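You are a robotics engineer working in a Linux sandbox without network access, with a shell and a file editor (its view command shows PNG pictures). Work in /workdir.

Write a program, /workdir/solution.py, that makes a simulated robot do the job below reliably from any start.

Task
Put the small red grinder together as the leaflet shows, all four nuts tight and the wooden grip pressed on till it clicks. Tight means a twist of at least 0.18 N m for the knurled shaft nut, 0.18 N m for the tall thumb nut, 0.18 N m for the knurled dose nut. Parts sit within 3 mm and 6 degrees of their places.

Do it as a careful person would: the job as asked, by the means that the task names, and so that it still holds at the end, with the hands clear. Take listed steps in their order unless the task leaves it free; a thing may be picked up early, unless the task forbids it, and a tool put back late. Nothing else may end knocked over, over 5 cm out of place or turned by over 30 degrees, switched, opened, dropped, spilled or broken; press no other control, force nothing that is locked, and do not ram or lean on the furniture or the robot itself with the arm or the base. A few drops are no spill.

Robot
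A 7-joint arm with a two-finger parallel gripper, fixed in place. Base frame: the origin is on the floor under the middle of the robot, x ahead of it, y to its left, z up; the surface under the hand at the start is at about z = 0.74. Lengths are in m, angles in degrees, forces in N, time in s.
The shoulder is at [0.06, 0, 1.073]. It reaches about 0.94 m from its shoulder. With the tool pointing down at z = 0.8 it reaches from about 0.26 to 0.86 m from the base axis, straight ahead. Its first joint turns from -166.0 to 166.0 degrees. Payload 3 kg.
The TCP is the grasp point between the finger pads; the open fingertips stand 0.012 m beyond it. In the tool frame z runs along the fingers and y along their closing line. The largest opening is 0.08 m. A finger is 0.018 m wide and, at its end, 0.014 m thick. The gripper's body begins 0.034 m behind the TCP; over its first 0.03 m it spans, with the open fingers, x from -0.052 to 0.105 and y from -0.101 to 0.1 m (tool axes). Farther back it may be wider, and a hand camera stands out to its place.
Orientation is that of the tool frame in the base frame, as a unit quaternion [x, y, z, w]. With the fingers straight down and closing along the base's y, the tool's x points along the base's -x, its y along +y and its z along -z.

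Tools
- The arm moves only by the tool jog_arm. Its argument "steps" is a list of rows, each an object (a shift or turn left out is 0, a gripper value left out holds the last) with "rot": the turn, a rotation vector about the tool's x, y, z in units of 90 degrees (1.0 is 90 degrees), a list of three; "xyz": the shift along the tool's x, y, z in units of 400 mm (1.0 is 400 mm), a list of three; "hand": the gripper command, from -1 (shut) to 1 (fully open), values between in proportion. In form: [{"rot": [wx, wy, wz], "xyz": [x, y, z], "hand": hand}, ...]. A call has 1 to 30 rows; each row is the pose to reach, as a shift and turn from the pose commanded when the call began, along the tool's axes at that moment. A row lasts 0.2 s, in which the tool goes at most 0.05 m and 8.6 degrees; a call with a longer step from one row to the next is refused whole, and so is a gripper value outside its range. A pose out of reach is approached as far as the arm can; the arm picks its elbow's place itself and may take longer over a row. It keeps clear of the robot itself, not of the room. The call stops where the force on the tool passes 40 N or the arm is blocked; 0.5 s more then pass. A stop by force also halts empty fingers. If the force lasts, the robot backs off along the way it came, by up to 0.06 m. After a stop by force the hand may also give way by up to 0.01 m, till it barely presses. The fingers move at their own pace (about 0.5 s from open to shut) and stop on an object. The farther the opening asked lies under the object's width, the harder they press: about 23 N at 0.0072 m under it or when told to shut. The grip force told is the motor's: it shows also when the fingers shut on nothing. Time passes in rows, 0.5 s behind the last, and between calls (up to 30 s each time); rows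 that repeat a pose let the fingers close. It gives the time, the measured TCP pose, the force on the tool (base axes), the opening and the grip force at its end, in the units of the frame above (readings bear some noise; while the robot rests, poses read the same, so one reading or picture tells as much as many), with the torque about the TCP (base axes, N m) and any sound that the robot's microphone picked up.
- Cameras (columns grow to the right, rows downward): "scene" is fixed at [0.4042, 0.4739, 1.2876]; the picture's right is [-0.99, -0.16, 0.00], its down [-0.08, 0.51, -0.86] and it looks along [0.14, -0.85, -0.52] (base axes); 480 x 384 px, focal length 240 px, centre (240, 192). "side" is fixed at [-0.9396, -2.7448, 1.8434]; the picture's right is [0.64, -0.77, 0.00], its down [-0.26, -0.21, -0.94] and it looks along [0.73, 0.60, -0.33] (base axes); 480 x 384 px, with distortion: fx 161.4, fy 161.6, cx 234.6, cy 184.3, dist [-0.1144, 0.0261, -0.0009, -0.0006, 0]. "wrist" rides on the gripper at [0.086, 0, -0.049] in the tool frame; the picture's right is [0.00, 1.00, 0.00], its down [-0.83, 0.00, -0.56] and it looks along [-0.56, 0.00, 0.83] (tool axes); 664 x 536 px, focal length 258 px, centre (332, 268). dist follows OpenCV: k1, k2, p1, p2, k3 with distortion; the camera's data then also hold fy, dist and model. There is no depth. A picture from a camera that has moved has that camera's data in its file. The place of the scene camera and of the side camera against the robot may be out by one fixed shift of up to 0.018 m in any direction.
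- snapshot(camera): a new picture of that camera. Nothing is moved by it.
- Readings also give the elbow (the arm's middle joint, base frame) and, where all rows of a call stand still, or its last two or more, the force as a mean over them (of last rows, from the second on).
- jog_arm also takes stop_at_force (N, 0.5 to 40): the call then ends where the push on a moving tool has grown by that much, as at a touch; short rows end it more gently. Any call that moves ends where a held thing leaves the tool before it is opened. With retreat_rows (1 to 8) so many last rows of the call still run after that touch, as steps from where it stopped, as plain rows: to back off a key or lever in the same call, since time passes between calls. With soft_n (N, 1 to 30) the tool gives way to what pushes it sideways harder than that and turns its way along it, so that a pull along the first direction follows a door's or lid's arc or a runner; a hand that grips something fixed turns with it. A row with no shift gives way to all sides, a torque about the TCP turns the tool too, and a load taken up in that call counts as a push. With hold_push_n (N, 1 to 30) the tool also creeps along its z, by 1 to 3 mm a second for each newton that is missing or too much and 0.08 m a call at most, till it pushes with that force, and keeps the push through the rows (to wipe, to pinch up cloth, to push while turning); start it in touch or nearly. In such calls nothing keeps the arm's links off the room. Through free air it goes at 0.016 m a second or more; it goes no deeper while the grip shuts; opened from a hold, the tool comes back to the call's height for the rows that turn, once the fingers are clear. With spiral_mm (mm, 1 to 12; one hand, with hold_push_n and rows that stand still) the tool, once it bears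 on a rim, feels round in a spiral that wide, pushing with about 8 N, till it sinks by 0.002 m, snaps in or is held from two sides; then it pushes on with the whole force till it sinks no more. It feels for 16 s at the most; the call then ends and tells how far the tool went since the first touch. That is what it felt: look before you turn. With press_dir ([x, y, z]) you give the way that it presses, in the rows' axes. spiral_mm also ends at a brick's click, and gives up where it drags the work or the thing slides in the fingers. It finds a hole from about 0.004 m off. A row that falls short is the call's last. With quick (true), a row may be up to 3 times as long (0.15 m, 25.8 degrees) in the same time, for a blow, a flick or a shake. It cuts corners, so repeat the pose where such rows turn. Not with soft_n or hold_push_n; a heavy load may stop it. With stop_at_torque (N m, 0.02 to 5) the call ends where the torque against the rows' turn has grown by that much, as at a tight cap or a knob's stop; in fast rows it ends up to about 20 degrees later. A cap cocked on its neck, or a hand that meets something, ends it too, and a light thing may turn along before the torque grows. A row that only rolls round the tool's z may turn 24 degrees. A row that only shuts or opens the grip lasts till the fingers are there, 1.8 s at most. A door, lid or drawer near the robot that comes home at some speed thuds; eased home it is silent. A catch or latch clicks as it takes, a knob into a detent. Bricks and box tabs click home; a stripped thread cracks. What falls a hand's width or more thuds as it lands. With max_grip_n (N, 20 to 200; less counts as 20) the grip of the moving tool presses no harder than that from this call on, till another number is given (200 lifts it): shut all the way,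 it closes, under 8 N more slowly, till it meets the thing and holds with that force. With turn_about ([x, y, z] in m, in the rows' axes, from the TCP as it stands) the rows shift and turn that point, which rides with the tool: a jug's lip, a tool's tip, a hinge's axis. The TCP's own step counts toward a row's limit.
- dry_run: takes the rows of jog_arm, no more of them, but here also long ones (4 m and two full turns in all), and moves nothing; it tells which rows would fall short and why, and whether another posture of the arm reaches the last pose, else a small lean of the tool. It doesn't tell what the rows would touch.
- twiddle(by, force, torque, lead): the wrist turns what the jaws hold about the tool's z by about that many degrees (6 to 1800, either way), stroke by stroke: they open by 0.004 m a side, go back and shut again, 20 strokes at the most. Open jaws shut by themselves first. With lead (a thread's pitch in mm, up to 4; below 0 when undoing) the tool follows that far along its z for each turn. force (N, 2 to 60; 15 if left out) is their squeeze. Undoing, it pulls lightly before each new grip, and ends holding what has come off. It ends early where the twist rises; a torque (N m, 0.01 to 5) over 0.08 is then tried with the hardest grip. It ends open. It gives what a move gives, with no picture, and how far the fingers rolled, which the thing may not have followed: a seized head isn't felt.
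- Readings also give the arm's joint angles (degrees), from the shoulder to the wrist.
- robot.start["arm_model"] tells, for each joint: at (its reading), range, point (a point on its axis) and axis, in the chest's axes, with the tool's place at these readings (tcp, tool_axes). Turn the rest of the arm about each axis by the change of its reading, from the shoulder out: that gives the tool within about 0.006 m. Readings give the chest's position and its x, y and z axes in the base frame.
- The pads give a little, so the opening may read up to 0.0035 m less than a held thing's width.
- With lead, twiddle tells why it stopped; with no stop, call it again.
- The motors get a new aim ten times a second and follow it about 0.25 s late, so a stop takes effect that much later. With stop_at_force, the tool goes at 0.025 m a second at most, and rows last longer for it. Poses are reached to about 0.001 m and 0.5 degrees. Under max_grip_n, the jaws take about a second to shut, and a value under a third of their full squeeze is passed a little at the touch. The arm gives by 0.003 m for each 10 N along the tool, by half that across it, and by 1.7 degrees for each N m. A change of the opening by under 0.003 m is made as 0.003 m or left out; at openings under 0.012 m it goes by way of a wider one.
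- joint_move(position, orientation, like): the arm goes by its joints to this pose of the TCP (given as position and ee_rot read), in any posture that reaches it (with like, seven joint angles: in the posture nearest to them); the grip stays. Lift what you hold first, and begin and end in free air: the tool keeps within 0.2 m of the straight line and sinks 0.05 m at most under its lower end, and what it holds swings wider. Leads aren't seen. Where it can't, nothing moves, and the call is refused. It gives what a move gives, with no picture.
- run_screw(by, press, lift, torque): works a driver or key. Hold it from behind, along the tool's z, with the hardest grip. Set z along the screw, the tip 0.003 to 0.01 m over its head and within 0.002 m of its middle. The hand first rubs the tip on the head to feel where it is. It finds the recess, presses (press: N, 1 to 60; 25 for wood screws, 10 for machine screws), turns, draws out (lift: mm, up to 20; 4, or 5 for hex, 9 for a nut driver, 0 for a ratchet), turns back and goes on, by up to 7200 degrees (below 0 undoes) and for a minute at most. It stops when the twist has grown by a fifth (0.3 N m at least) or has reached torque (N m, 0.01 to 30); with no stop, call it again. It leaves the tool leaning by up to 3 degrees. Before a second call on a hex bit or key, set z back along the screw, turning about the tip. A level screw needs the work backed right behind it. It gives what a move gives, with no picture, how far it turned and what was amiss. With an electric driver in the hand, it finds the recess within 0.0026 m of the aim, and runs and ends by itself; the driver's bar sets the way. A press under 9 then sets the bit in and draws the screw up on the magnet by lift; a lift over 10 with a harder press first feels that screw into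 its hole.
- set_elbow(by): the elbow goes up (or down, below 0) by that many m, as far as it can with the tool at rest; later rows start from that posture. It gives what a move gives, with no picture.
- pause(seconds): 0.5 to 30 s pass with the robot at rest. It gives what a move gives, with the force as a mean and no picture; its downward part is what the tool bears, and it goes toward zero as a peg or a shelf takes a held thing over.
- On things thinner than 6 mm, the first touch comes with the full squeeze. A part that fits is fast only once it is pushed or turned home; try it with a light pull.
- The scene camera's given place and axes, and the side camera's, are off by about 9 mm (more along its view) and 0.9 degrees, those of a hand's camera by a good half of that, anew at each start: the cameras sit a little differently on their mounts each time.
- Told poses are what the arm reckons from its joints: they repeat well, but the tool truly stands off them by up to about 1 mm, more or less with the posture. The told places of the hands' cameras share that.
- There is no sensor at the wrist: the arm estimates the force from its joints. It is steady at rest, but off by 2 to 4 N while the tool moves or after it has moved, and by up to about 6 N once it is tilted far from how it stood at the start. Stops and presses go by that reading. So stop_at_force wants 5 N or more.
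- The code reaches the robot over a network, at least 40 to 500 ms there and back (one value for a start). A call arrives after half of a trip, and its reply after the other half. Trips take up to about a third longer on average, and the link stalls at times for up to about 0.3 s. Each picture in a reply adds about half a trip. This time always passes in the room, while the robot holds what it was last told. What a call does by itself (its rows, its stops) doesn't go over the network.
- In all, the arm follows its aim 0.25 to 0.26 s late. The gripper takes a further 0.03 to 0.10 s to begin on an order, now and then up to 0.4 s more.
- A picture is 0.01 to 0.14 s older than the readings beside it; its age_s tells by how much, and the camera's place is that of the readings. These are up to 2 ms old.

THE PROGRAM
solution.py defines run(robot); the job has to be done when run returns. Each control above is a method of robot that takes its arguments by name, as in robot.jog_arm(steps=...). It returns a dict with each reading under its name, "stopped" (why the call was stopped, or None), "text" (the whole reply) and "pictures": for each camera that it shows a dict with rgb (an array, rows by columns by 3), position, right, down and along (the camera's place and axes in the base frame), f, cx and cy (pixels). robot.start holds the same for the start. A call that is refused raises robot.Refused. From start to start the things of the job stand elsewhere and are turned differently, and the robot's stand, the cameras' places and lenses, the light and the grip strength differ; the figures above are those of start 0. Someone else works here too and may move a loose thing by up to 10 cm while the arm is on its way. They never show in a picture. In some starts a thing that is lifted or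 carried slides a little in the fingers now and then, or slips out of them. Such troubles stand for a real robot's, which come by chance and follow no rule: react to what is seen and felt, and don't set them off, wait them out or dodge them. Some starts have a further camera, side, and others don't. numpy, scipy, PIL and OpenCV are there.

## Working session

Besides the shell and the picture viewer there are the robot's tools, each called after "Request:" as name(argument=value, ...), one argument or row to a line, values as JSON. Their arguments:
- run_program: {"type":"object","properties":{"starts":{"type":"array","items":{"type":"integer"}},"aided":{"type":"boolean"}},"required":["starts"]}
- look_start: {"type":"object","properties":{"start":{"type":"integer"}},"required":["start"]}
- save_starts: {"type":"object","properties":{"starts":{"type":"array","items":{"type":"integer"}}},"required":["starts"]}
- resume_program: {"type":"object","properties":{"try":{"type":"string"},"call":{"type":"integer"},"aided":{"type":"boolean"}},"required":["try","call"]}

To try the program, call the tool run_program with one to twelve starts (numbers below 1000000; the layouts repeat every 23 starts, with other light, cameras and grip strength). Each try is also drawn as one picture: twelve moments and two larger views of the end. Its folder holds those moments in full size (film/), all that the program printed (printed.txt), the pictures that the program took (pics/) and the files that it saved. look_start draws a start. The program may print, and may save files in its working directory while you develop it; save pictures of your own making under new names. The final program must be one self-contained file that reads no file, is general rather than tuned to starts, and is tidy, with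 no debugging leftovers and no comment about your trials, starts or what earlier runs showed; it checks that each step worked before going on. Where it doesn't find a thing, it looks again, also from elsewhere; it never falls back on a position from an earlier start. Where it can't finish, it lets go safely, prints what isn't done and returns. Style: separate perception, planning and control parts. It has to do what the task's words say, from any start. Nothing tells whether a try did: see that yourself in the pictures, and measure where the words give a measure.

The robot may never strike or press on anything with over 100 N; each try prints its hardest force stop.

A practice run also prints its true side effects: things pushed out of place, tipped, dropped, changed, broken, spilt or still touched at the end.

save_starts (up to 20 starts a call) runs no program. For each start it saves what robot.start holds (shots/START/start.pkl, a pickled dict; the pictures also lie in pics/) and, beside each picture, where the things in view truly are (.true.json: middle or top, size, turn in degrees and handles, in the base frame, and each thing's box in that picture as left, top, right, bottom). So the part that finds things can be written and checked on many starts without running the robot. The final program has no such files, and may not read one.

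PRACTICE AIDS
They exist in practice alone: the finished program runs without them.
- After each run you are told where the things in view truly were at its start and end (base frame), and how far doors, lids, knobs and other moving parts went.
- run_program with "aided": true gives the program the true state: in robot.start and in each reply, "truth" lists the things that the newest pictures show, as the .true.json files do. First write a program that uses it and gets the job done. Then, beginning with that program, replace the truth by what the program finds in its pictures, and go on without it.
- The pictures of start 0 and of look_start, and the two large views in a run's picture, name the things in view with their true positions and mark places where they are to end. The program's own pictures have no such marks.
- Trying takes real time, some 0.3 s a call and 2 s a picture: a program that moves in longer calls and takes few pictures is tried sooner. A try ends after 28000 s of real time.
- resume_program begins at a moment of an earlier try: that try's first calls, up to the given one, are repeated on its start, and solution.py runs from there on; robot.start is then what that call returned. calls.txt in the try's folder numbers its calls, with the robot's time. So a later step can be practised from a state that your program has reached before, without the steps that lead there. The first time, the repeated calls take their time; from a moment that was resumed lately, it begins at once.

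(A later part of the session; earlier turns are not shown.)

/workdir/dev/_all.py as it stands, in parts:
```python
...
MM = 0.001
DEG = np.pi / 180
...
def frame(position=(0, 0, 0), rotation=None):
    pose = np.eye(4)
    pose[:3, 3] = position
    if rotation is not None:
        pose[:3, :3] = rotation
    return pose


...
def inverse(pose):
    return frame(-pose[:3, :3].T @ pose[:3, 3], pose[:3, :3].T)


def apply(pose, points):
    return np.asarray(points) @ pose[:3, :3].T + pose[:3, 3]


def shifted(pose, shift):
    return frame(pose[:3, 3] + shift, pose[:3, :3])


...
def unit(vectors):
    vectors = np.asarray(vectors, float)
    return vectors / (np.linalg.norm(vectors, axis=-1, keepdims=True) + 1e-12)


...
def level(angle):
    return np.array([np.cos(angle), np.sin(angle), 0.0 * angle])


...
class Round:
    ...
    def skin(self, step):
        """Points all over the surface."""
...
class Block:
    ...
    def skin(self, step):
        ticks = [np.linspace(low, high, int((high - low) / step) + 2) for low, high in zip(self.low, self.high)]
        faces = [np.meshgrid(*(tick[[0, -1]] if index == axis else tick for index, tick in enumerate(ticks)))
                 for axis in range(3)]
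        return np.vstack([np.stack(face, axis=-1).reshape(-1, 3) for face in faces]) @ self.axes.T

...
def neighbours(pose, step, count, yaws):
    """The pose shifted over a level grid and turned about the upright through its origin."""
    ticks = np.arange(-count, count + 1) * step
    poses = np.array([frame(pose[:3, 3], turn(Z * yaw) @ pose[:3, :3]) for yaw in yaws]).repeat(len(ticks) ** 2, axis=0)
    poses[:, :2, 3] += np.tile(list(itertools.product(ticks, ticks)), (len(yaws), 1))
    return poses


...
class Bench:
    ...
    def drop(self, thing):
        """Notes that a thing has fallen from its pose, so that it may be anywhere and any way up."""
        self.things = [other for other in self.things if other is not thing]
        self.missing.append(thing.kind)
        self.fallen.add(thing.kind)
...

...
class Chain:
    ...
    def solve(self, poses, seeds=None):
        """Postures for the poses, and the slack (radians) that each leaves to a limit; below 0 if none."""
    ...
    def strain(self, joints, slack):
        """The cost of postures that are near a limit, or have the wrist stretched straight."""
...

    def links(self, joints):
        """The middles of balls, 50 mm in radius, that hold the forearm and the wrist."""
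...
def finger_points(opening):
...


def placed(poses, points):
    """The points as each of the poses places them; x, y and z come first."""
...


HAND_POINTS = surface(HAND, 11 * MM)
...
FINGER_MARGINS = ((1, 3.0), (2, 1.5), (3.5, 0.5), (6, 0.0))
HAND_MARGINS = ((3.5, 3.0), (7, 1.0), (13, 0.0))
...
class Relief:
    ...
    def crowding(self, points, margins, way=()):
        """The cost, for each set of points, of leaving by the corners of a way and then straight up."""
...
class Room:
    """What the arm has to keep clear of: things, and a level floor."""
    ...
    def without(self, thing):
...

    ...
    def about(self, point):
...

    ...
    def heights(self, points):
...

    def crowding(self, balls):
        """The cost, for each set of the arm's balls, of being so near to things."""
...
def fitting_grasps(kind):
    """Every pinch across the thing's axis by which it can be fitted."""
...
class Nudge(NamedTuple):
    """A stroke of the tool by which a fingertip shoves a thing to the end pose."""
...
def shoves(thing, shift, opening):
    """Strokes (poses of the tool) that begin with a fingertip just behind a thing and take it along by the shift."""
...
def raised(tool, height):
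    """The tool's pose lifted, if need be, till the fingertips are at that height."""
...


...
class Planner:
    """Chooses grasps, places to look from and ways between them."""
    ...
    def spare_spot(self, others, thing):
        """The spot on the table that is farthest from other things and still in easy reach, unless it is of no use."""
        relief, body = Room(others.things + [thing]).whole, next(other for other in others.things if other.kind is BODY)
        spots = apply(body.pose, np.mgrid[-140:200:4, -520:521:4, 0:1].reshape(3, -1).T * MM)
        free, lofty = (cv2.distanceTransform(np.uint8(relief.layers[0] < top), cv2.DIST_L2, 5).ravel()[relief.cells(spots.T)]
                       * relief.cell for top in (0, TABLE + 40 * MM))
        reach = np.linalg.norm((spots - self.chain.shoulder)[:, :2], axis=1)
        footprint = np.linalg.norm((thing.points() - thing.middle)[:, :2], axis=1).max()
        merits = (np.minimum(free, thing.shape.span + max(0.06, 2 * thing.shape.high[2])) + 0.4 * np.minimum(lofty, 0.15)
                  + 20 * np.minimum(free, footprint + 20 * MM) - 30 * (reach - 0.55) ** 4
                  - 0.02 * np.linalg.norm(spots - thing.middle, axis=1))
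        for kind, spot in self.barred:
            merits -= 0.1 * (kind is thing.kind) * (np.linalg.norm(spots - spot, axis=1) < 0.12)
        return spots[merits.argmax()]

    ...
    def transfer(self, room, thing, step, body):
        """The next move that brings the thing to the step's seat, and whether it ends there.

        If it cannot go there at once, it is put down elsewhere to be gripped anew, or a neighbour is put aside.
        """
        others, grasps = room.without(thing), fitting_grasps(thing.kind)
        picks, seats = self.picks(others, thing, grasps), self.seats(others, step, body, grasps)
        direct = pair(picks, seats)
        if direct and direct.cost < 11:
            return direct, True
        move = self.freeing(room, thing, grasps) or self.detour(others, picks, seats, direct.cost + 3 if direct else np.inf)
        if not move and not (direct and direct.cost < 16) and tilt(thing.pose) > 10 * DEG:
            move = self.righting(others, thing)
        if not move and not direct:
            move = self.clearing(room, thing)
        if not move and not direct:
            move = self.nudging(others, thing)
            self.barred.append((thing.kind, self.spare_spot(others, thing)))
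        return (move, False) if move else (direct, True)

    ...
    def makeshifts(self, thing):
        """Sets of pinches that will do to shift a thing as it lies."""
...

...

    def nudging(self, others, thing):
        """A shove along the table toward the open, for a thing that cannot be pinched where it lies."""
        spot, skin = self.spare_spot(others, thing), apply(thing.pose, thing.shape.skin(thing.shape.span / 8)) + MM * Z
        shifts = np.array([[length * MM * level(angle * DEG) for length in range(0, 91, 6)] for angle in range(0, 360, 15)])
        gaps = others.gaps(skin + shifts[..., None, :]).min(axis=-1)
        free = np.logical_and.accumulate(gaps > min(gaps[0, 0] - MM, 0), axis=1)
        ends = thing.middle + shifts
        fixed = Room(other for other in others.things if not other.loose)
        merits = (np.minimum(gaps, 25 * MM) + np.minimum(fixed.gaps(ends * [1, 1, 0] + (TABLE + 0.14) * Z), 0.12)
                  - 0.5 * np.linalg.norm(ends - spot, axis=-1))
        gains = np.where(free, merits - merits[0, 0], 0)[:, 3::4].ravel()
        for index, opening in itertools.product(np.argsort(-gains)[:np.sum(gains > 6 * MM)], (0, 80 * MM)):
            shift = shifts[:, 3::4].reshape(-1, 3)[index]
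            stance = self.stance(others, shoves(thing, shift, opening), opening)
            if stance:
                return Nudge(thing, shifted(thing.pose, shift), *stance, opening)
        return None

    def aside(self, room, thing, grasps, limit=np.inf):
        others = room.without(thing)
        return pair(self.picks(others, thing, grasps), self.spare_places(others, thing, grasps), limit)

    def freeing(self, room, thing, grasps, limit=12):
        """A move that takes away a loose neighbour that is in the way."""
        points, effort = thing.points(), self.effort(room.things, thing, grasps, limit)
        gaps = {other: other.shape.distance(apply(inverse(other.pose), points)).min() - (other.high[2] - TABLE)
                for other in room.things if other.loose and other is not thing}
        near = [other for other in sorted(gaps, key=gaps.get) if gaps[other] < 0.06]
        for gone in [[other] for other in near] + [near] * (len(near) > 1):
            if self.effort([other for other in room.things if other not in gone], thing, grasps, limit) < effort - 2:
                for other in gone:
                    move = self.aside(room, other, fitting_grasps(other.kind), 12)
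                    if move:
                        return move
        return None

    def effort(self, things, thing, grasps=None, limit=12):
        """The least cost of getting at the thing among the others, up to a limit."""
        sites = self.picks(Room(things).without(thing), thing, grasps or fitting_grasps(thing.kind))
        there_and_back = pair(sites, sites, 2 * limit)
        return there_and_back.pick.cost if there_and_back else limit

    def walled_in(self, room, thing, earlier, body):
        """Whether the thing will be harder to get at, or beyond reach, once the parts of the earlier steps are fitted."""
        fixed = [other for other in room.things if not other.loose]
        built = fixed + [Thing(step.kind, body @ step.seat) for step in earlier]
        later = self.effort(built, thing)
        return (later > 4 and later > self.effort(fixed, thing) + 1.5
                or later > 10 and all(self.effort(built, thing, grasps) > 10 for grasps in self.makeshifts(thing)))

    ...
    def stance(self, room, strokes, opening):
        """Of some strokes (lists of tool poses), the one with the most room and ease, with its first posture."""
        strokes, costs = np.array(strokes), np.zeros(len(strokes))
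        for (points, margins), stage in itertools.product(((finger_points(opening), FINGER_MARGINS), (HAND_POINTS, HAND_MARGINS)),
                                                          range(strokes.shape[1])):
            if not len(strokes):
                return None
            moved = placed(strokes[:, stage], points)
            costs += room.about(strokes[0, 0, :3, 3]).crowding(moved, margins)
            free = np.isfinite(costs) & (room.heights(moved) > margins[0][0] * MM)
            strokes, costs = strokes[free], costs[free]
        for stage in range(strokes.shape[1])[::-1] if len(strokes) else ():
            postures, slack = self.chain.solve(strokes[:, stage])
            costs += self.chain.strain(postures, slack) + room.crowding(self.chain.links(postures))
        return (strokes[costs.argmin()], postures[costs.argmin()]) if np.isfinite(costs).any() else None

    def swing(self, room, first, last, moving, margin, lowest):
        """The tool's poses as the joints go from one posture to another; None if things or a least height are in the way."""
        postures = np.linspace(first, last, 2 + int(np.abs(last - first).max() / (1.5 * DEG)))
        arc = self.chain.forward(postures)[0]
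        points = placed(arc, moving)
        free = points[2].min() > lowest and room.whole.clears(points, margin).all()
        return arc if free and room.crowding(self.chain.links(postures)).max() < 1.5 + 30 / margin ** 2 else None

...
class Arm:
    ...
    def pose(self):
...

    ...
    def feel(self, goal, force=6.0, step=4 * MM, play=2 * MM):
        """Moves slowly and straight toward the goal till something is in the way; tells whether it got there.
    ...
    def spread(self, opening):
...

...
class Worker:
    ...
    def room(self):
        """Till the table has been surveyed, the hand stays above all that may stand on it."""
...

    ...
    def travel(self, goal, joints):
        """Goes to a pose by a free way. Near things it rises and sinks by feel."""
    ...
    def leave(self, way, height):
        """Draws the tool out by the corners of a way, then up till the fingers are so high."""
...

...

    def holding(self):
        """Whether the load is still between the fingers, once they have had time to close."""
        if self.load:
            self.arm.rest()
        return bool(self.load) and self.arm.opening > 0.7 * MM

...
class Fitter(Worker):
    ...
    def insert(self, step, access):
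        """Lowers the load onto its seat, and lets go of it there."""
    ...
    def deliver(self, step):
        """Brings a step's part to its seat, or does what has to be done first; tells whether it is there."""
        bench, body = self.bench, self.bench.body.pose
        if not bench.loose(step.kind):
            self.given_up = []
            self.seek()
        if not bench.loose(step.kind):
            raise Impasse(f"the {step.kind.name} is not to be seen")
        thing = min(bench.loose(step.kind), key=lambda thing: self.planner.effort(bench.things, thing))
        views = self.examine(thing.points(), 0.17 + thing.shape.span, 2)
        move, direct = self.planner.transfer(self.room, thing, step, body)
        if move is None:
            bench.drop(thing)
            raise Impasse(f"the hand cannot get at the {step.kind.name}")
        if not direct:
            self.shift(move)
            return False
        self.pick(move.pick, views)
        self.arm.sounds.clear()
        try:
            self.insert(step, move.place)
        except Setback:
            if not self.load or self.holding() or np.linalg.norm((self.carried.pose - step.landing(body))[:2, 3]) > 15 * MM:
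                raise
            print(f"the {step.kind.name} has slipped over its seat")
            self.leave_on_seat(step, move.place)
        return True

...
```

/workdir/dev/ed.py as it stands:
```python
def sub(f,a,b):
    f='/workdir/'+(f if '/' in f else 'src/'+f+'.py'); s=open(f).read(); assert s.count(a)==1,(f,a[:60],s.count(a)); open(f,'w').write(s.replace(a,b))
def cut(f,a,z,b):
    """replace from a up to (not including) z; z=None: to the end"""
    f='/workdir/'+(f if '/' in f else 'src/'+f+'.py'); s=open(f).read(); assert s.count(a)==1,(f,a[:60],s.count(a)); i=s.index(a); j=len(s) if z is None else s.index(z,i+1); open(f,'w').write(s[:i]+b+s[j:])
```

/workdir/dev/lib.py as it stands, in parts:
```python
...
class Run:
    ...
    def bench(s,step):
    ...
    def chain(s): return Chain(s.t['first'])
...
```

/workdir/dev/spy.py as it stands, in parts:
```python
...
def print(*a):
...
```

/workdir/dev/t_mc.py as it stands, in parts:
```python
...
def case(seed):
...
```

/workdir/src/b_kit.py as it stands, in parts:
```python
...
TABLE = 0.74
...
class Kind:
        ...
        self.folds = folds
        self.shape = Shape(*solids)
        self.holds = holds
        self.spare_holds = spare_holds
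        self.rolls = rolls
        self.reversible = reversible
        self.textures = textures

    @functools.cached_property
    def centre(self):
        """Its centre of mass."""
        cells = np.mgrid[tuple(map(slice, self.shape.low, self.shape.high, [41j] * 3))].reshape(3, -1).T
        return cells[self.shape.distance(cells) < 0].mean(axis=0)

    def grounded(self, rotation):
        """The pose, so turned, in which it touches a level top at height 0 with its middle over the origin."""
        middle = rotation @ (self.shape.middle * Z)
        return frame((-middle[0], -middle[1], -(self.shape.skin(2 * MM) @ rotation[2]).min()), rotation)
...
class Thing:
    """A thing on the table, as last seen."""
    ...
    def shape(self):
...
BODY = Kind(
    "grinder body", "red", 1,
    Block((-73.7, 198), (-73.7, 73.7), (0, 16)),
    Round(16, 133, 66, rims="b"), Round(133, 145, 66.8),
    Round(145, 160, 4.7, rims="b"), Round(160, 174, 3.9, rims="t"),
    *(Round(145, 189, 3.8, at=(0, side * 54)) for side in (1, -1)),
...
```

```bash
cd /workdir && python3 - <<'E'
import sys; sys.path.insert(0,'dev')
from ed import *
cut('f_plan','''    def nudging(self, others, thing):''','''    def aside(self, room''','''    def nudging(self, room, thing):
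        """A shove toward the open for a thing that could be pinched there, or a move that makes room for that."""
        others = room.without(thing)
        free = Thing(thing.kind, frame(self.spare_spot(others, thing)) @ thing.kind.grounded(thing.pose[:3, :3]))
        if all(self.effort(others.things, free, grasps) > 11 for grasps in self.makeshifts(free)):
            return None
        return self.shove(others, thing) or self.shove(others.fixed, thing) and self.first_aside(room, room.neighbours(thing))

    def shove(self, others, thing):
        """The stroke that takes a thing the farthest from what is fixed, toward the middle of its half of the table."""
        home = apply(others.body, (60 * MM, np.copysign(0.28, apply(inverse(others.body), thing.middle)[1]), 0))
        shifts = np.array([[length * MM * level(angle * DEG) for length in range(0, 91, 6)] for angle in range(0, 360, 15)])
        skins, ends = apply(thing.pose, thing.shape.skin(thing.shape.span / 8)) + MM * Z + shifts[..., None, :], thing.middle + shifts
        gaps = others.gaps(skins).min(axis=-1)
        merits = (np.minimum(others.fixed.gaps(skins).min(axis=-1), 25 * MM) - 0.5 * np.linalg.norm(ends - home, axis=-1)
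                  + np.minimum(others.fixed.gaps(ends * [1, 1, 0] + (TABLE + 0.14) * Z), 0.12))
        gains = (merits - merits[0, 0]) * np.logical_and.accumulate(gaps > min(gaps[0, 0] - MM, 0), axis=1)
        shifts, gains = shifts[:, 3::4].reshape(-1, 3), gains[:, 3::4].ravel()
        for shift, opening in itertools.product(shifts[np.argsort(-gains)[:np.sum(gains > 6 * MM)]], (0, 80 * MM)):
            stance = self.stance(others, shoves(thing, shift, opening), opening)
            if stance:
                return Nudge(thing, shifted(thing.pose, shift), *stance, opening)
        return None

''')
cut('f_plan','''    def freeing(self''','''    def effort(self''','''    def first_aside(self, room, things):
        return next(filter(None, (self.aside(room, thing, fitting_grasps(thing.kind), 12) for thing in things)), None)

    def freeing(self, room, thing, grasps, limit=12):
        """A move that takes away a loose neighbour that is in the way."""
        near, effort = room.neighbours(thing), self.effort(room.things, thing, grasps, limit)
        for gone in [[other] for other in near] + [near] * (len(near) > 1):
            if self.effort([other for other in room.things if other not in gone], thing, grasps, limit) < effort - 2:
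                move = self.first_aside(room, gone)
                if move:
                    return move
        return None

''')
sub('f_plan','''    @functools.cached_property
    def whole(self):''','''    def neighbours(self, thing):
        """The loose things that may be in the hand's way to a thing, the worst first."""
        gaps = {other: Room([other]).gaps(thing.points()).min() - (other.high[2] - TABLE)
                for other in self.things if other.loose and other is not thing}
        return [other for other in sorted(gaps, key=gaps.get) if gaps[other] < 0.06]

    @property
    def body(self):
        return next(thing.pose for thing in self.things if thing.kind is BODY)

    @functools.cached_property
    def fixed(self):
        return Room([thing for thing in self.things if not thing.loose], self.floor)

    @functools.cached_property
    def whole(self):''')
sub('f_plan','''        relief, body = Room(others.things + [thing]).whole, next(other for other in others.things if other.kind is BODY)
        spots = apply(body.pose, np''','''        relief = Room(others.things + [thing]).whole
        spots = apply(others.body, np''')
sub('f_plan','''        fixed = [other for other in room.things if not other.loose]
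''','''        fixed = room.fixed.things
''')
sub('f_plan','''            move = self.nudging(others, thing)
''','''            move = self.nudging(room, thing)
''')
cut('f_plan','''        strokes, costs = np.array(strokes), np.zeros(len(strokes))''','''    def swing(self''','''        strokes, costs = np.array(strokes), np.zeros(len(strokes))
        for points, margins in ((finger_points(opening), FINGER_MARGINS), (HAND_POINTS, HAND_MARGINS)):
            for tools in strokes.swapaxes(0, 1) if len(strokes) else ():
                live = np.isfinite(costs)
                moved = placed(tools[live], points)
                costs[live] += np.where(room.heights(moved) > margins[0][0] * MM,
                                        room.about(strokes[0, 0, :3, 3]).crowding(moved, margins), np.inf)
        strokes, costs = strokes[np.isfinite(costs)], costs[np.isfinite(costs)]
        for tools in strokes.swapaxes(0, 1)[::-1] if len(strokes) else ():
            postures, slack = self.chain.solve(tools)
            costs += self.chain.strain(postures, slack) + room.crowding(self.chain.links(postures))
        return (strokes[costs.argmin()], postures[costs.argmin()]) if np.isfinite(costs).any() else None

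''')
sub('h_hand','''    def holding(self):''','''    def nudge(self, move):
        """Shoves a thing along the table with a fingertip. It may roll or turn, so it has to be found anew."""
        arm, clear = self.arm, move.thing.high[2] + 25 * MM
        arm.spread(move.opening)
        self.travel(raised(move.stroke[0], clear), move.joints)
        if arm.feel(move.stroke[0], step=3 * MM):
            arm.feel(move.stroke[-1], 8, 3 * MM)
        self.leave([3 * MM * unit((move.thing.pose - move.end)[:3, 3])], clear)
        self.bench.drop(move.thing)

    def holding(self):''')
sub('i_job','''            self.shift(move)
            return False
        self.pick''','''            (self.nudge if isinstance(move, Nudge) else self.shift)(move)
            return False
        self.pick''')
E
export OMP_NUM_THREADS=1 OPENBLAS_NUM_THREADS=1; S=($(cat v/bad.txt)); (timeout 3000 python3 dev/t_mc.py ${S[@]:0:18} > v/md0.txt 2>&1 &) ; sleep 3; (timeout 3000 python3 dev/t_mc.py ${S[@]:18} > v/md1.txt 2>&1 &); sleep 570
```

```text
(no output)
```

```bash
cd /workdir && sleep 500; cat v/md?.txt | sed 's/  */ /g' | cut -c1-230
```

```text
15 160 hopper [-522 -193 41] | 59: NONE 51s
21 145 large lid [-171 75 15] | 0: NONE 68s
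23 138 hopper [-57 147 41] | 59: c12 t0 26s | 0: c0 t0 0s OK
31 150 thumb nut [ 22 -101 12] | 78: hopper c0 t0 55s | 78: RAKE o80 l42 to[ 86 -118] 34s | 78: c5 t90 9s | 78: c5 t0 1s OK
36 147 spring [212 -46 6] | 90: NONE 89s
64 190 thumb nut [-31 -96 12] | 78: RAKE o80 l30 to[-49 -96] 43s | 78: hopper c0 t0 47s | 78: RAKE o80 l30 to[-139 -96] 27s | 78: c9 t90 13s | 78: c4 t0 1s OK
68 152 sweeper [242 69 6] | 180: c44 t78 26s | 90: c16 t24 3s | 0: c2 t0 2s OK
73 158 sweeper [-152 15 6] | 0: NONE 36s
76 150 large lid [-33 118 15] | 180: NONE 1s
87 151 doser glass [-464 29 43] | 90: NONE 75s
89 158 doser glass [ 40 271 39] | 90: c9 t0 9s | 0: c1 t0 1s OK
93 175 wooden grip [-139 124 11] | 84: RAKE o80 l42 to[-135 107] 44s | 84: NONE 61s
105 145 small lid [111 309 15] | 180: NONE 1s
111 152 spring [-153 5 6] | 90: NONE 76s
139 148 dose plate [-192 84 7] | 0: NONE 30s
144 145 large lid [-175 40 15] | 0: NONE 71s
145 190 wooden grip [120 107 11] | 84: RAKE o0 l42 to[103 112] 55s | 84: s tray c0 t0 30s | 84: c16 t84 19s | 84: c6 t0 1s OK
154 145 doser glass [-141 -131 43] | 90: guard c1 t0 61s | 90: c14 t0 7s | 0: c1 t0 1s OK
156 175 spring [ 140 -100 6] | 90: NONE 89s
161 175 sweeper [ 8 142 6] | 180: ll lid c0 t0 22s | 180: c50 t78 11s | 90: c16 t24 2s | 0: c2 t0 1s OK
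175 156 doser glass [-67 323 39] | 90: c17 t0 15s | 0: c1 t0 1s OK
179 175 thumb nut [-81 -91 12] | 78: RAKE o80 l42 to[-99 -91] 43s | 78: c8 t78 15s | 78: c4 t0 1s OK
180 143 doser glass [ 22 236 43] | 90: c10 t0 19s | 0: c1 t0 1s OK
182 157 spring [196 -84 6] | 90: NONE 122s
186 138 doser glass [-24 158 43] | 90: c10 t0 23s | 0: c1 t0 2s OK
194 160 thumb nut [ 27 -97 12] | 78: hopper c0 t0 51s | 78: RAKE o80 l42 to[ 84 -130] 29s | 78: c5 t0 1s OK
223 146 thumb nut [ 11 -104 12] | 78: RAKE o80 l24 to[ 52 -114] 46s | 78: guard c0 t0 26s | 78: c6 t78 16s | 78: c2 t90 25s | 78: c4 t0 1s OK
231 142 doser glass [ 115 -118 43] | 90: c10 t6 17s | 0: c1 t0 2s OK
232 153 doser glass [ 39 167 43] | 90: c10 t6 25s | 0: c1 t0 2s OK
243 159 sweeper [105 285 11] | 90: c18 t24 2s | 0: c2 t0 1s OK
247 145 finger guard [ -1 -120 26] | 125: RAKE o0 l24 to[ 86 -143] 17s | 125: c34 t42 21s | 75: c8 t0 4s OK
251 140 doser glass [-139 -39 43] | 90: hopper c0 t0 56s | 90: RAKE o0 l15 to[-139 -57] 36s | 90: RAKE o80 l42 to[-155 -48] 49s | 90: RAKE o80 l24 to[-150 -65] 33s | 90: NONE 52s
252 158 doser glass [ 63 289 43] | 90: c10 t0 16s | 0: c1 t0 1s OK
256 148 hopper [-165 -313 41] | 59: c8 t0 12s | 0: c0 t0 0s OK
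```

```bash
cd /workdir && cat > dev/t.py <<'E'
from t_mc import *
for seed in (36,):
    R,b,th,step=case(seed); P=Planner(R.chain()); room=Room(b.things); others=room.without(th)
    free = Thing(th.kind, frame(P.spare_spot(others, th)) @ th.kind.grounded(th.pose[:3, :3]))
    print([P.effort(others.things, free, g) for g in P.makeshifts(free)], th.low[2], free.low[2])
    t=time.time(); m=P.shove(others,th); print(m and apply(inverse(others.body),m.end[:3,3]),time.time()-t)
E
python3 dev/t.py
```

```text
[12, 12] 0.7399600214135273 0.7399600214135273
[ 0.22  -0.119  0.006] 9.685710668563843
```

```bash
cd /workdir && cat src/d_gone.py; cat v/md1.txt | tail -3
```

```text
def directions(step):
    """Slopes and headings of directions that lie about a step apart all over the sphere."""
    return [(slope, azimuth) for slope in np.linspace(0, np.pi, round(np.pi / step) + 1) for azimuth in
            np.linspace(0, 2 * np.pi, max(1, round(2 * np.pi * np.sin(slope) / step)), endpoint=False)]


@functools.lru_cache(maxsize=None)
def aspects(kind):
    """Rotations for all the ways in which a thing can lie; sides to see it from, and its outline from each."""
    spins = np.arange(0, 360 / kind.folds, 30 if kind.folds < 6 else 20) * DEG if kind.folds else [0]
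    rotations = np.array([turn(Z * azimuth) @ turn(Y * slope) @ turn(Z * spin)
                          for slope, azimuth in directions(15 * DEG) for spin in spins])
    sides = np.array([np.sin(slope) * level(azimuth) + np.cos(slope) * Z for slope, azimuth in directions(12 * DEG)])
    shape, outlines = kind.shape, []
    for side in sides:
        points, ways = shape.outline(shape.middle + 0.25 * side, shape.span / 16)
        outlines.append(np.array([points - shape.middle, ways])[:, np.linspace(0, len(points) - 1, 64).astype(int)])
    return rotations, sides, np.array(outlines)


class Rummage(Search):
    """Looks for a thing that has fallen, and may lie any way up and on or against anything."""

    def __init__(self, body, views, kind, known):
        super().__init__(body, views)
        self.kind = kind
        self.known = [thing for thing in known if thing.kind is not NEXT_TABLE]
        self.screens = [(thing.shape, thing.pose) for thing in self.known
                        if thing.shape.high[2] > 25 * MM and thing.kind is not GLASS]

    def unexplained(self, view):
        """The picture's edges, less those of the known things."""
        explained = 1 - view.uncovered([(thing.shape, thing.pose) for thing in self.known if thing.loose or thing.kind is EASEL])
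        for thing in self.known:
            others = [screen for screen in self.screens if screen[1] is not thing.pose]
            explained[tuple(np.round(visible_outline(view, thing.shape, thing.pose, others, 1.5)[1]).astype(int).T[::-1])] = 1
        return np.linalg.norm(view.grain, axis=2) * (1 - cv2.dilate(explained, np.ones((5, 5))))

    def tinted(self, view):
        """How well each pixel or a neighbour has its colour, from 0 to 1."""
        return cv2.dilate(view.tint(self.kind.tint, self.body), np.ones((5, 5))) * view.clear / np.float32(255)

    def perches(self):
        """Points at which its middle may be: a little over the table or over a known thing."""
        span = self.kind.shape.span
        step = max(span / 5, 5 * MM)
        cells = np.mgrid[TOP_LOW[0]:TOP_HIGH[0]:step, TOP_LOW[1]:TOP_HIGH[1]:step, 0:1].reshape(3, -1).T
        floors = np.vstack([apply(self.body, cells)] + [apply(thing.pose, thing.shape.skin(step))
                                                        for thing in self.known if thing.kind is not EASEL])
        points = np.vstack([floors + share * span * Z for share in (0.3, 0.7)])
        points = points[np.unique(np.round(points / step), axis=0, return_index=True)[1]]
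        return points[BODY.shape.distance(apply(inverse(self.body), points)) > 2 * MM]

    def traces(self, count):
        """The places about which the views show the most of its colour and of unexplained edges."""
        points, span = self.perches(), self.kind.shape.span
        alike = [(thing.shape, thing.pose) for thing in self.known if thing.kind.tint == self.kind.tint]
        sums, weights = np.zeros((2, len(points)))
        for view in self.views:
            bare = view.uncovered(alike) * np.float32(0.15 * (self.kind.tint != "steel"))
            signs = (np.maximum(0, self.unexplained(view) - 0.3) + bare) * self.tinted(view)
            summed = cv2.integral(signs * view.over_table(self.body))
            pixels, size = view.project(points), span * view.focal / np.linalg.norm(points - view.camera[:3, 3], axis=1)
            seen = view.shows(pixels)
            seen[seen] = ~screened(points[seen], view.camera[:3, 3], self.screens)
            for share in (0.45, 0.85):
                (left, top), (right, bottom) = (np.clip(pixels[seen] + 1 + side * share * size[seen, None], 0,
                                                        view.clear.shape[::-1]).astype(int).T for side in (-1, 1))
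                inside = summed[bottom, right] - summed[bottom, left] - summed[top, right] + summed[top, left]
                sums[seen] += np.sqrt(np.maximum(inside, 0)) / share / span
            weights[seen] += size[seen] / span
        scores, places = sums / (weights + 800), []
        for _ in range(count):
            places.append(points[scores.argmax()])
            scores[np.linalg.norm(points - places[-1], axis=1) < max(span, 20 * MM)] = 0
        return places

    def guesses(self, middle, step, views, count):
        """Poses within three steps of a place that the views bear out, the best first, no two alike."""
        shape, (rotations, sides, outlines) = self.kind.shape, aspects(self.kind)
        grid = np.array(list(itertools.product(range(-3, 4), repeat=3)))
        places = middle + step * grid[np.linalg.norm(grid, axis=1) < 3.5]
        scores = np.zeros((len(places), len(rotations)))
        for view in views:
            eye = view.camera[:3, 3] - middle
            points, ways = outlines[(eye @ rotations @ sides.T).argmax(axis=1)].swapaxes(0, 1) @ rotations.swapaxes(1, 2)
            pixels = view.project(middle + points)
            along = np.float32(doubled(unit(view.project(middle + points + 1e-4 * ways) - pixels)))
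            along -= 0.7 * along.mean(axis=1, keepdims=True)
            hidden = screened(middle + points[:, ::4].reshape(-1, 3), view.camera[:3, 3], self.screens)
            along *= ~hidden.reshape(len(points), -1, 1).repeat(4, axis=1)
            grain = cv2.GaussianBlur(view.grain * self.tinted(view)[..., None], (0, 0),
                                     0.5 * step * view.focal / np.linalg.norm(eye))
            for row, shift in zip(scores, view.project(places) - view.project(middle)):
                row -= np.einsum("ijk,ijk->i", sample(grain, np.float32(pixels + shift)), along)
        depths = (rotations[:, 2] @ (shape.skin(shape.span / 5) - shape.middle).T).min(axis=1)
        scores[places[:, 2:] + depths < TABLE - step - 0.1 * shape.span] = -np.inf
        for _ in range(count):
            place, best = np.unravel_index(scores.argmax(), scores.shape)
            yield frame(places[place] - rotations[best] @ shape.middle, rotations[best])
            scores[:, rotations[:, :, 2] @ rotations[best, :, 2] > 0.9] = -np.inf

    def refine(self, pose, views):
        """Fits a rough pose; gives the pose, its score and how much of the views' edges it explains."""
        kind, shape = self.kind, self.kind.shape
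        spread = np.r_[[shape.span / 8] * 3, 8 * DEG, 8 * DEG, 8 * DEG * bool(kind.folds)]
        pose = fit(shape, pose, views, spread, (7, 5, 4, 3, 2), self.screens, (np.eye(3), pose[:3, :3]))
        if kind.folds:
            pose = max((pose @ frame(rotation=turn(Z * spin * DEG)) for spin in range(0, 360 // kind.folds, 6)),
                       key=lambda spun: mean_support(shape, spun, views))
        pose = fit(shape, pose, views, spread, (4, 3, 2, 1.5), self.screens, (np.eye(3), pose[:3, :3]))
        score = likeness(kind, pose, views, self.body, self.screens) * self.poise(pose)
        return pose, score, sum(support(shape, pose, view, self.screens).sum() for view in views)

    def poise(self, pose):
        """How well the table and the known things would bear it at that pose: 0 if it floats or reaches into them."""
        points = apply(pose, self.kind.shape.skin(2 * MM))
        gaps = np.min([points[:, 2] - TABLE] + [thing.shape.distance(apply(inverse(thing.pose), points))
                                                for thing in self.known], axis=0)
        sunk = points[:, 2].min() < TABLE - 5 * MM or np.mean(gaps < -2 * MM) > 0.08 or np.mean(gaps < 0.7 * MM) > 0.5
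        overboard = (np.abs(apply(inverse(self.body) @ pose, self.kind.centre)[:2]) > TOP_HIGH).any()
        if sunk or overboard or gaps.min() > 4 * MM:
            return 0.0
        feet = cv2.convexHull(np.float32(points[gaps < max(0.0, gaps.min()) + 2.5 * MM, :2] / MM))
        inside = cv2.pointPolygonTest(feet, tuple(apply(pose, self.kind.centre)[:2] / MM), True)
        return float(np.interp(inside, (-8, -2), (0.65, 1)))

    def match(self, place):
        """The score and pose of the best match about a place."""
        shape, found = self.kind.shape, []
        for step in np.maximum(shape.span / np.array([6, 12]), 2 * MM):
            views = self.best_views(shape, frame(place - shape.middle), self.screens)
            if not views:
                return 0.0, None
            guesses = list(self.guesses(place, step, views, 3))
            found += [self.refine(pose, views) for pose in guesses]
            pose, score, _ = max(found, key=lambda entry: entry[1] * entry[2])
            place = apply(pose if score > 0.4 else guesses[0], shape.middle)
        return score, pose

    def suspects(self):
        """The few best matches that lie apart, the best first."""
        found = []
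        for score, pose in sorted(map(self.match, self.traces(7)), key=lambda entry: -entry[0]):
            thing = Thing(self.kind, pose, loose=True) if score > 0.17 else None
            if thing and all(np.linalg.norm(thing.middle - other.middle) > 15 * MM for other in found):
                found.append(thing)
        return found[:3]
251 140 doser glass [-139  -39   43] | 90: hopper c0 t0 56s | 90: RAKE o0 l15 to[-139  -57] 36s | 90: RAKE o80 l42 to[-155  -48] 49s | 90: RAKE o80 l24 to[-150  -65] 33s | 90: NONE 52s
252 158 doser glass [ 63 289  43] | 90:  c10 t0 16s | 0:  c1 t0 1s OK
256 148 hopper [-165 -313   41] | 59:  c8 t0 12s | 0:  c0 t0 0s OK
```

```bash
cd /workdir && pkill -f t_mc; wc -l src/*.py && cat dev/t_mc.py && cat v/bad.txt | head -50
```

```text
   257 src/a_geometry.py
   290 src/b_kit.py
   223 src/c_view.py
   279 src/d_find.py
   149 src/d_gone.py
   214 src/d_know.py
    91 src/e_chain.py
   714 src/f_plan.py
   132 src/g_arm.py
   323 src/h_hand.py
   227 src/i_job.py
  2899 total
"""Monte Carlo of planner recovery for fallen parts: t_mc.py SEED.. | t_mc.py A-B"""
from t_plan import *
from t_right import topple
RUNS=[os.path.basename(d) for d in sorted(glob.glob('runs/02[89]_start*')) if d[-3:] not in ('149','155')]
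ATT={CARRIER:((0,.8),(180,.2)),RING:((0,.8),(180,.2)),SHAFT_NUT:((0,.6),(90,.4)),DOSE_NUT:((0,.5),(90,.5)),SPRING:((90,.9),(0,.1)),HOUSING:((0,.7),(90,.2),(180,.1)),
 THUMB_NUT:((80,.95),(180,.05)),STAR:((0,.55),(180,.35),(90,.1)),PLATE:((0,.85),(170,.15)),SWEEPER:((0,.55),(180,.3),(90,.15)),GLASS:((0,.5),(90,.5)),GRIP:((85,1),),
 SMALL_LID:((0,.95),(170,.05)),LARGE_LID:((0,.97),(170,.03)),HOPPER:((0,.4),(60,.55),(90,.05)),GUARD:((0,.45),(70,.25),(120,.3)),TRAY:((0,1),)}
_R={}
def case(seed):
    rng=np.random.default_rng(seed); run=RUNS[rng.integers(len(RUNS))]; i=int(rng.choice([*range(19),6,7,13]))
    if run not in _R: _R.clear(); _R[run]=Run(run)
    R=_R[run]; b=R.bench(i); body=b.body.pose; step=STEPS[i]; kind=step.kind; th=b.loose(kind)[0]; others=[t for t in b.things if t is not th]
    a,w=zip(*ATT[kind]); tl=rng.choice(a,p=w)
    rest=topple(kind,frame(TABLE*Z,turn(Z*rng.uniform(0,6.28))@turn(Y*tl*DEG)@turn(Z*rng.uniform(0,6.28))))
    seat=(body@step.seat)[:3,3]; u=rng.uniform(); p=(th.middle*(1-u)+seat*u)*[1,1,0]
    if kind is TRAY: p=(th.middle*(1-u/4)+seat*u/4)*[1,1,0]
    skin=apply(rest,kind.shape.skin(3*MM))
    def free(q):
        pts=skin+q; lo,hi=pts.min(0),pts.max(0)
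        return all(o.shape.distance(apply(inverse(o.pose),pts)).min()>0.3*MM for o in others if (o.low<hi).all() and (o.high>lo).all())
    way=level(rng.uniform(0,6.28)); far=abs(rng.normal(0,0.09 if 45<tl<135 else 0.04))
    if not free(p):
        while not free(p): p=p+2*MM*way
        far=abs(rng.normal(0,0.09))
    for _ in range(int(far/(2*MM))):
        if not free(p+2*MM*way): p=p-way*rng.uniform(0,8)*MM*free(p-8*MM*way); break
        p=p+2*MM*way
    th.move(shifted(rest,p)); return R,b,th,step
def play(seed):
    R,b,th,step=case(seed); body=b.body.pose; F=b.things; P=Planner(R.chain()); kind=th.kind; m=apply(inverse(body),th.middle)
    out=f"{seed} {R.run[-3:]} {kind.name} {np.round(m*1000).astype(int)}"
    if (m[:2]>TOP_HIGH).any() or abs(m[1])>0.605: return out+' FLOOR'
    for n in range(8):
        th.move(max(th.versions(),key=lambda v:v.pose[2,2]).pose)
        t0=time.time(); mv,direct=P.transfer(Room(F),th,step,body); out+=f' | {tilt(th.pose)/DEG:.0f}: '
        if mv is None: return out+f'NONE {time.time()-t0:.0f}s'
        if not hasattr(mv,'pick'):
            out+=f"RAKE o{mv.opening*1000:.0f} l{np.degrees(np.arccos(-mv.stroke[0,2,2])):.0f} to{np.round(apply(inverse(body)@mv.end,kind.shape.middle)[:2]*1000).astype(int)} {time.time()-t0:.0f}s"; min(F,key=lambda t:np.linalg.norm(t.middle-mv.thing.middle)).move(topple(mv.thing.kind,mv.end)); continue
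        out+=f"{'' if mv.pick.thing.kind is kind else mv.pick.thing.kind.name[-6:]} c{mv.cost:.0f} t{tilt(mv.place.thing.pose)/DEG:.0f} {time.time()-t0:.0f}s"
        if direct: return out+' OK'
        p=mv.place.thing; min(F,key=lambda t:np.linalg.norm(t.middle-mv.pick.thing.middle)).move(topple(p.kind,p.pose))
    return out+' LOOP'
if __name__=='__main__':
    for a in sys.argv[1:]:
        for seed in (range(int(a.split('-')[0]),int(a.split('-')[1])) if '-' in a else [int(a)]): print(play(seed),flush=True)
15 21 23 31 36 64 68 73 76 87 89 93 105 111 139 144 145 152 154 156 161 175 179 180 182 186 194 223 231 232 243 247 251 252 256 275 291
```

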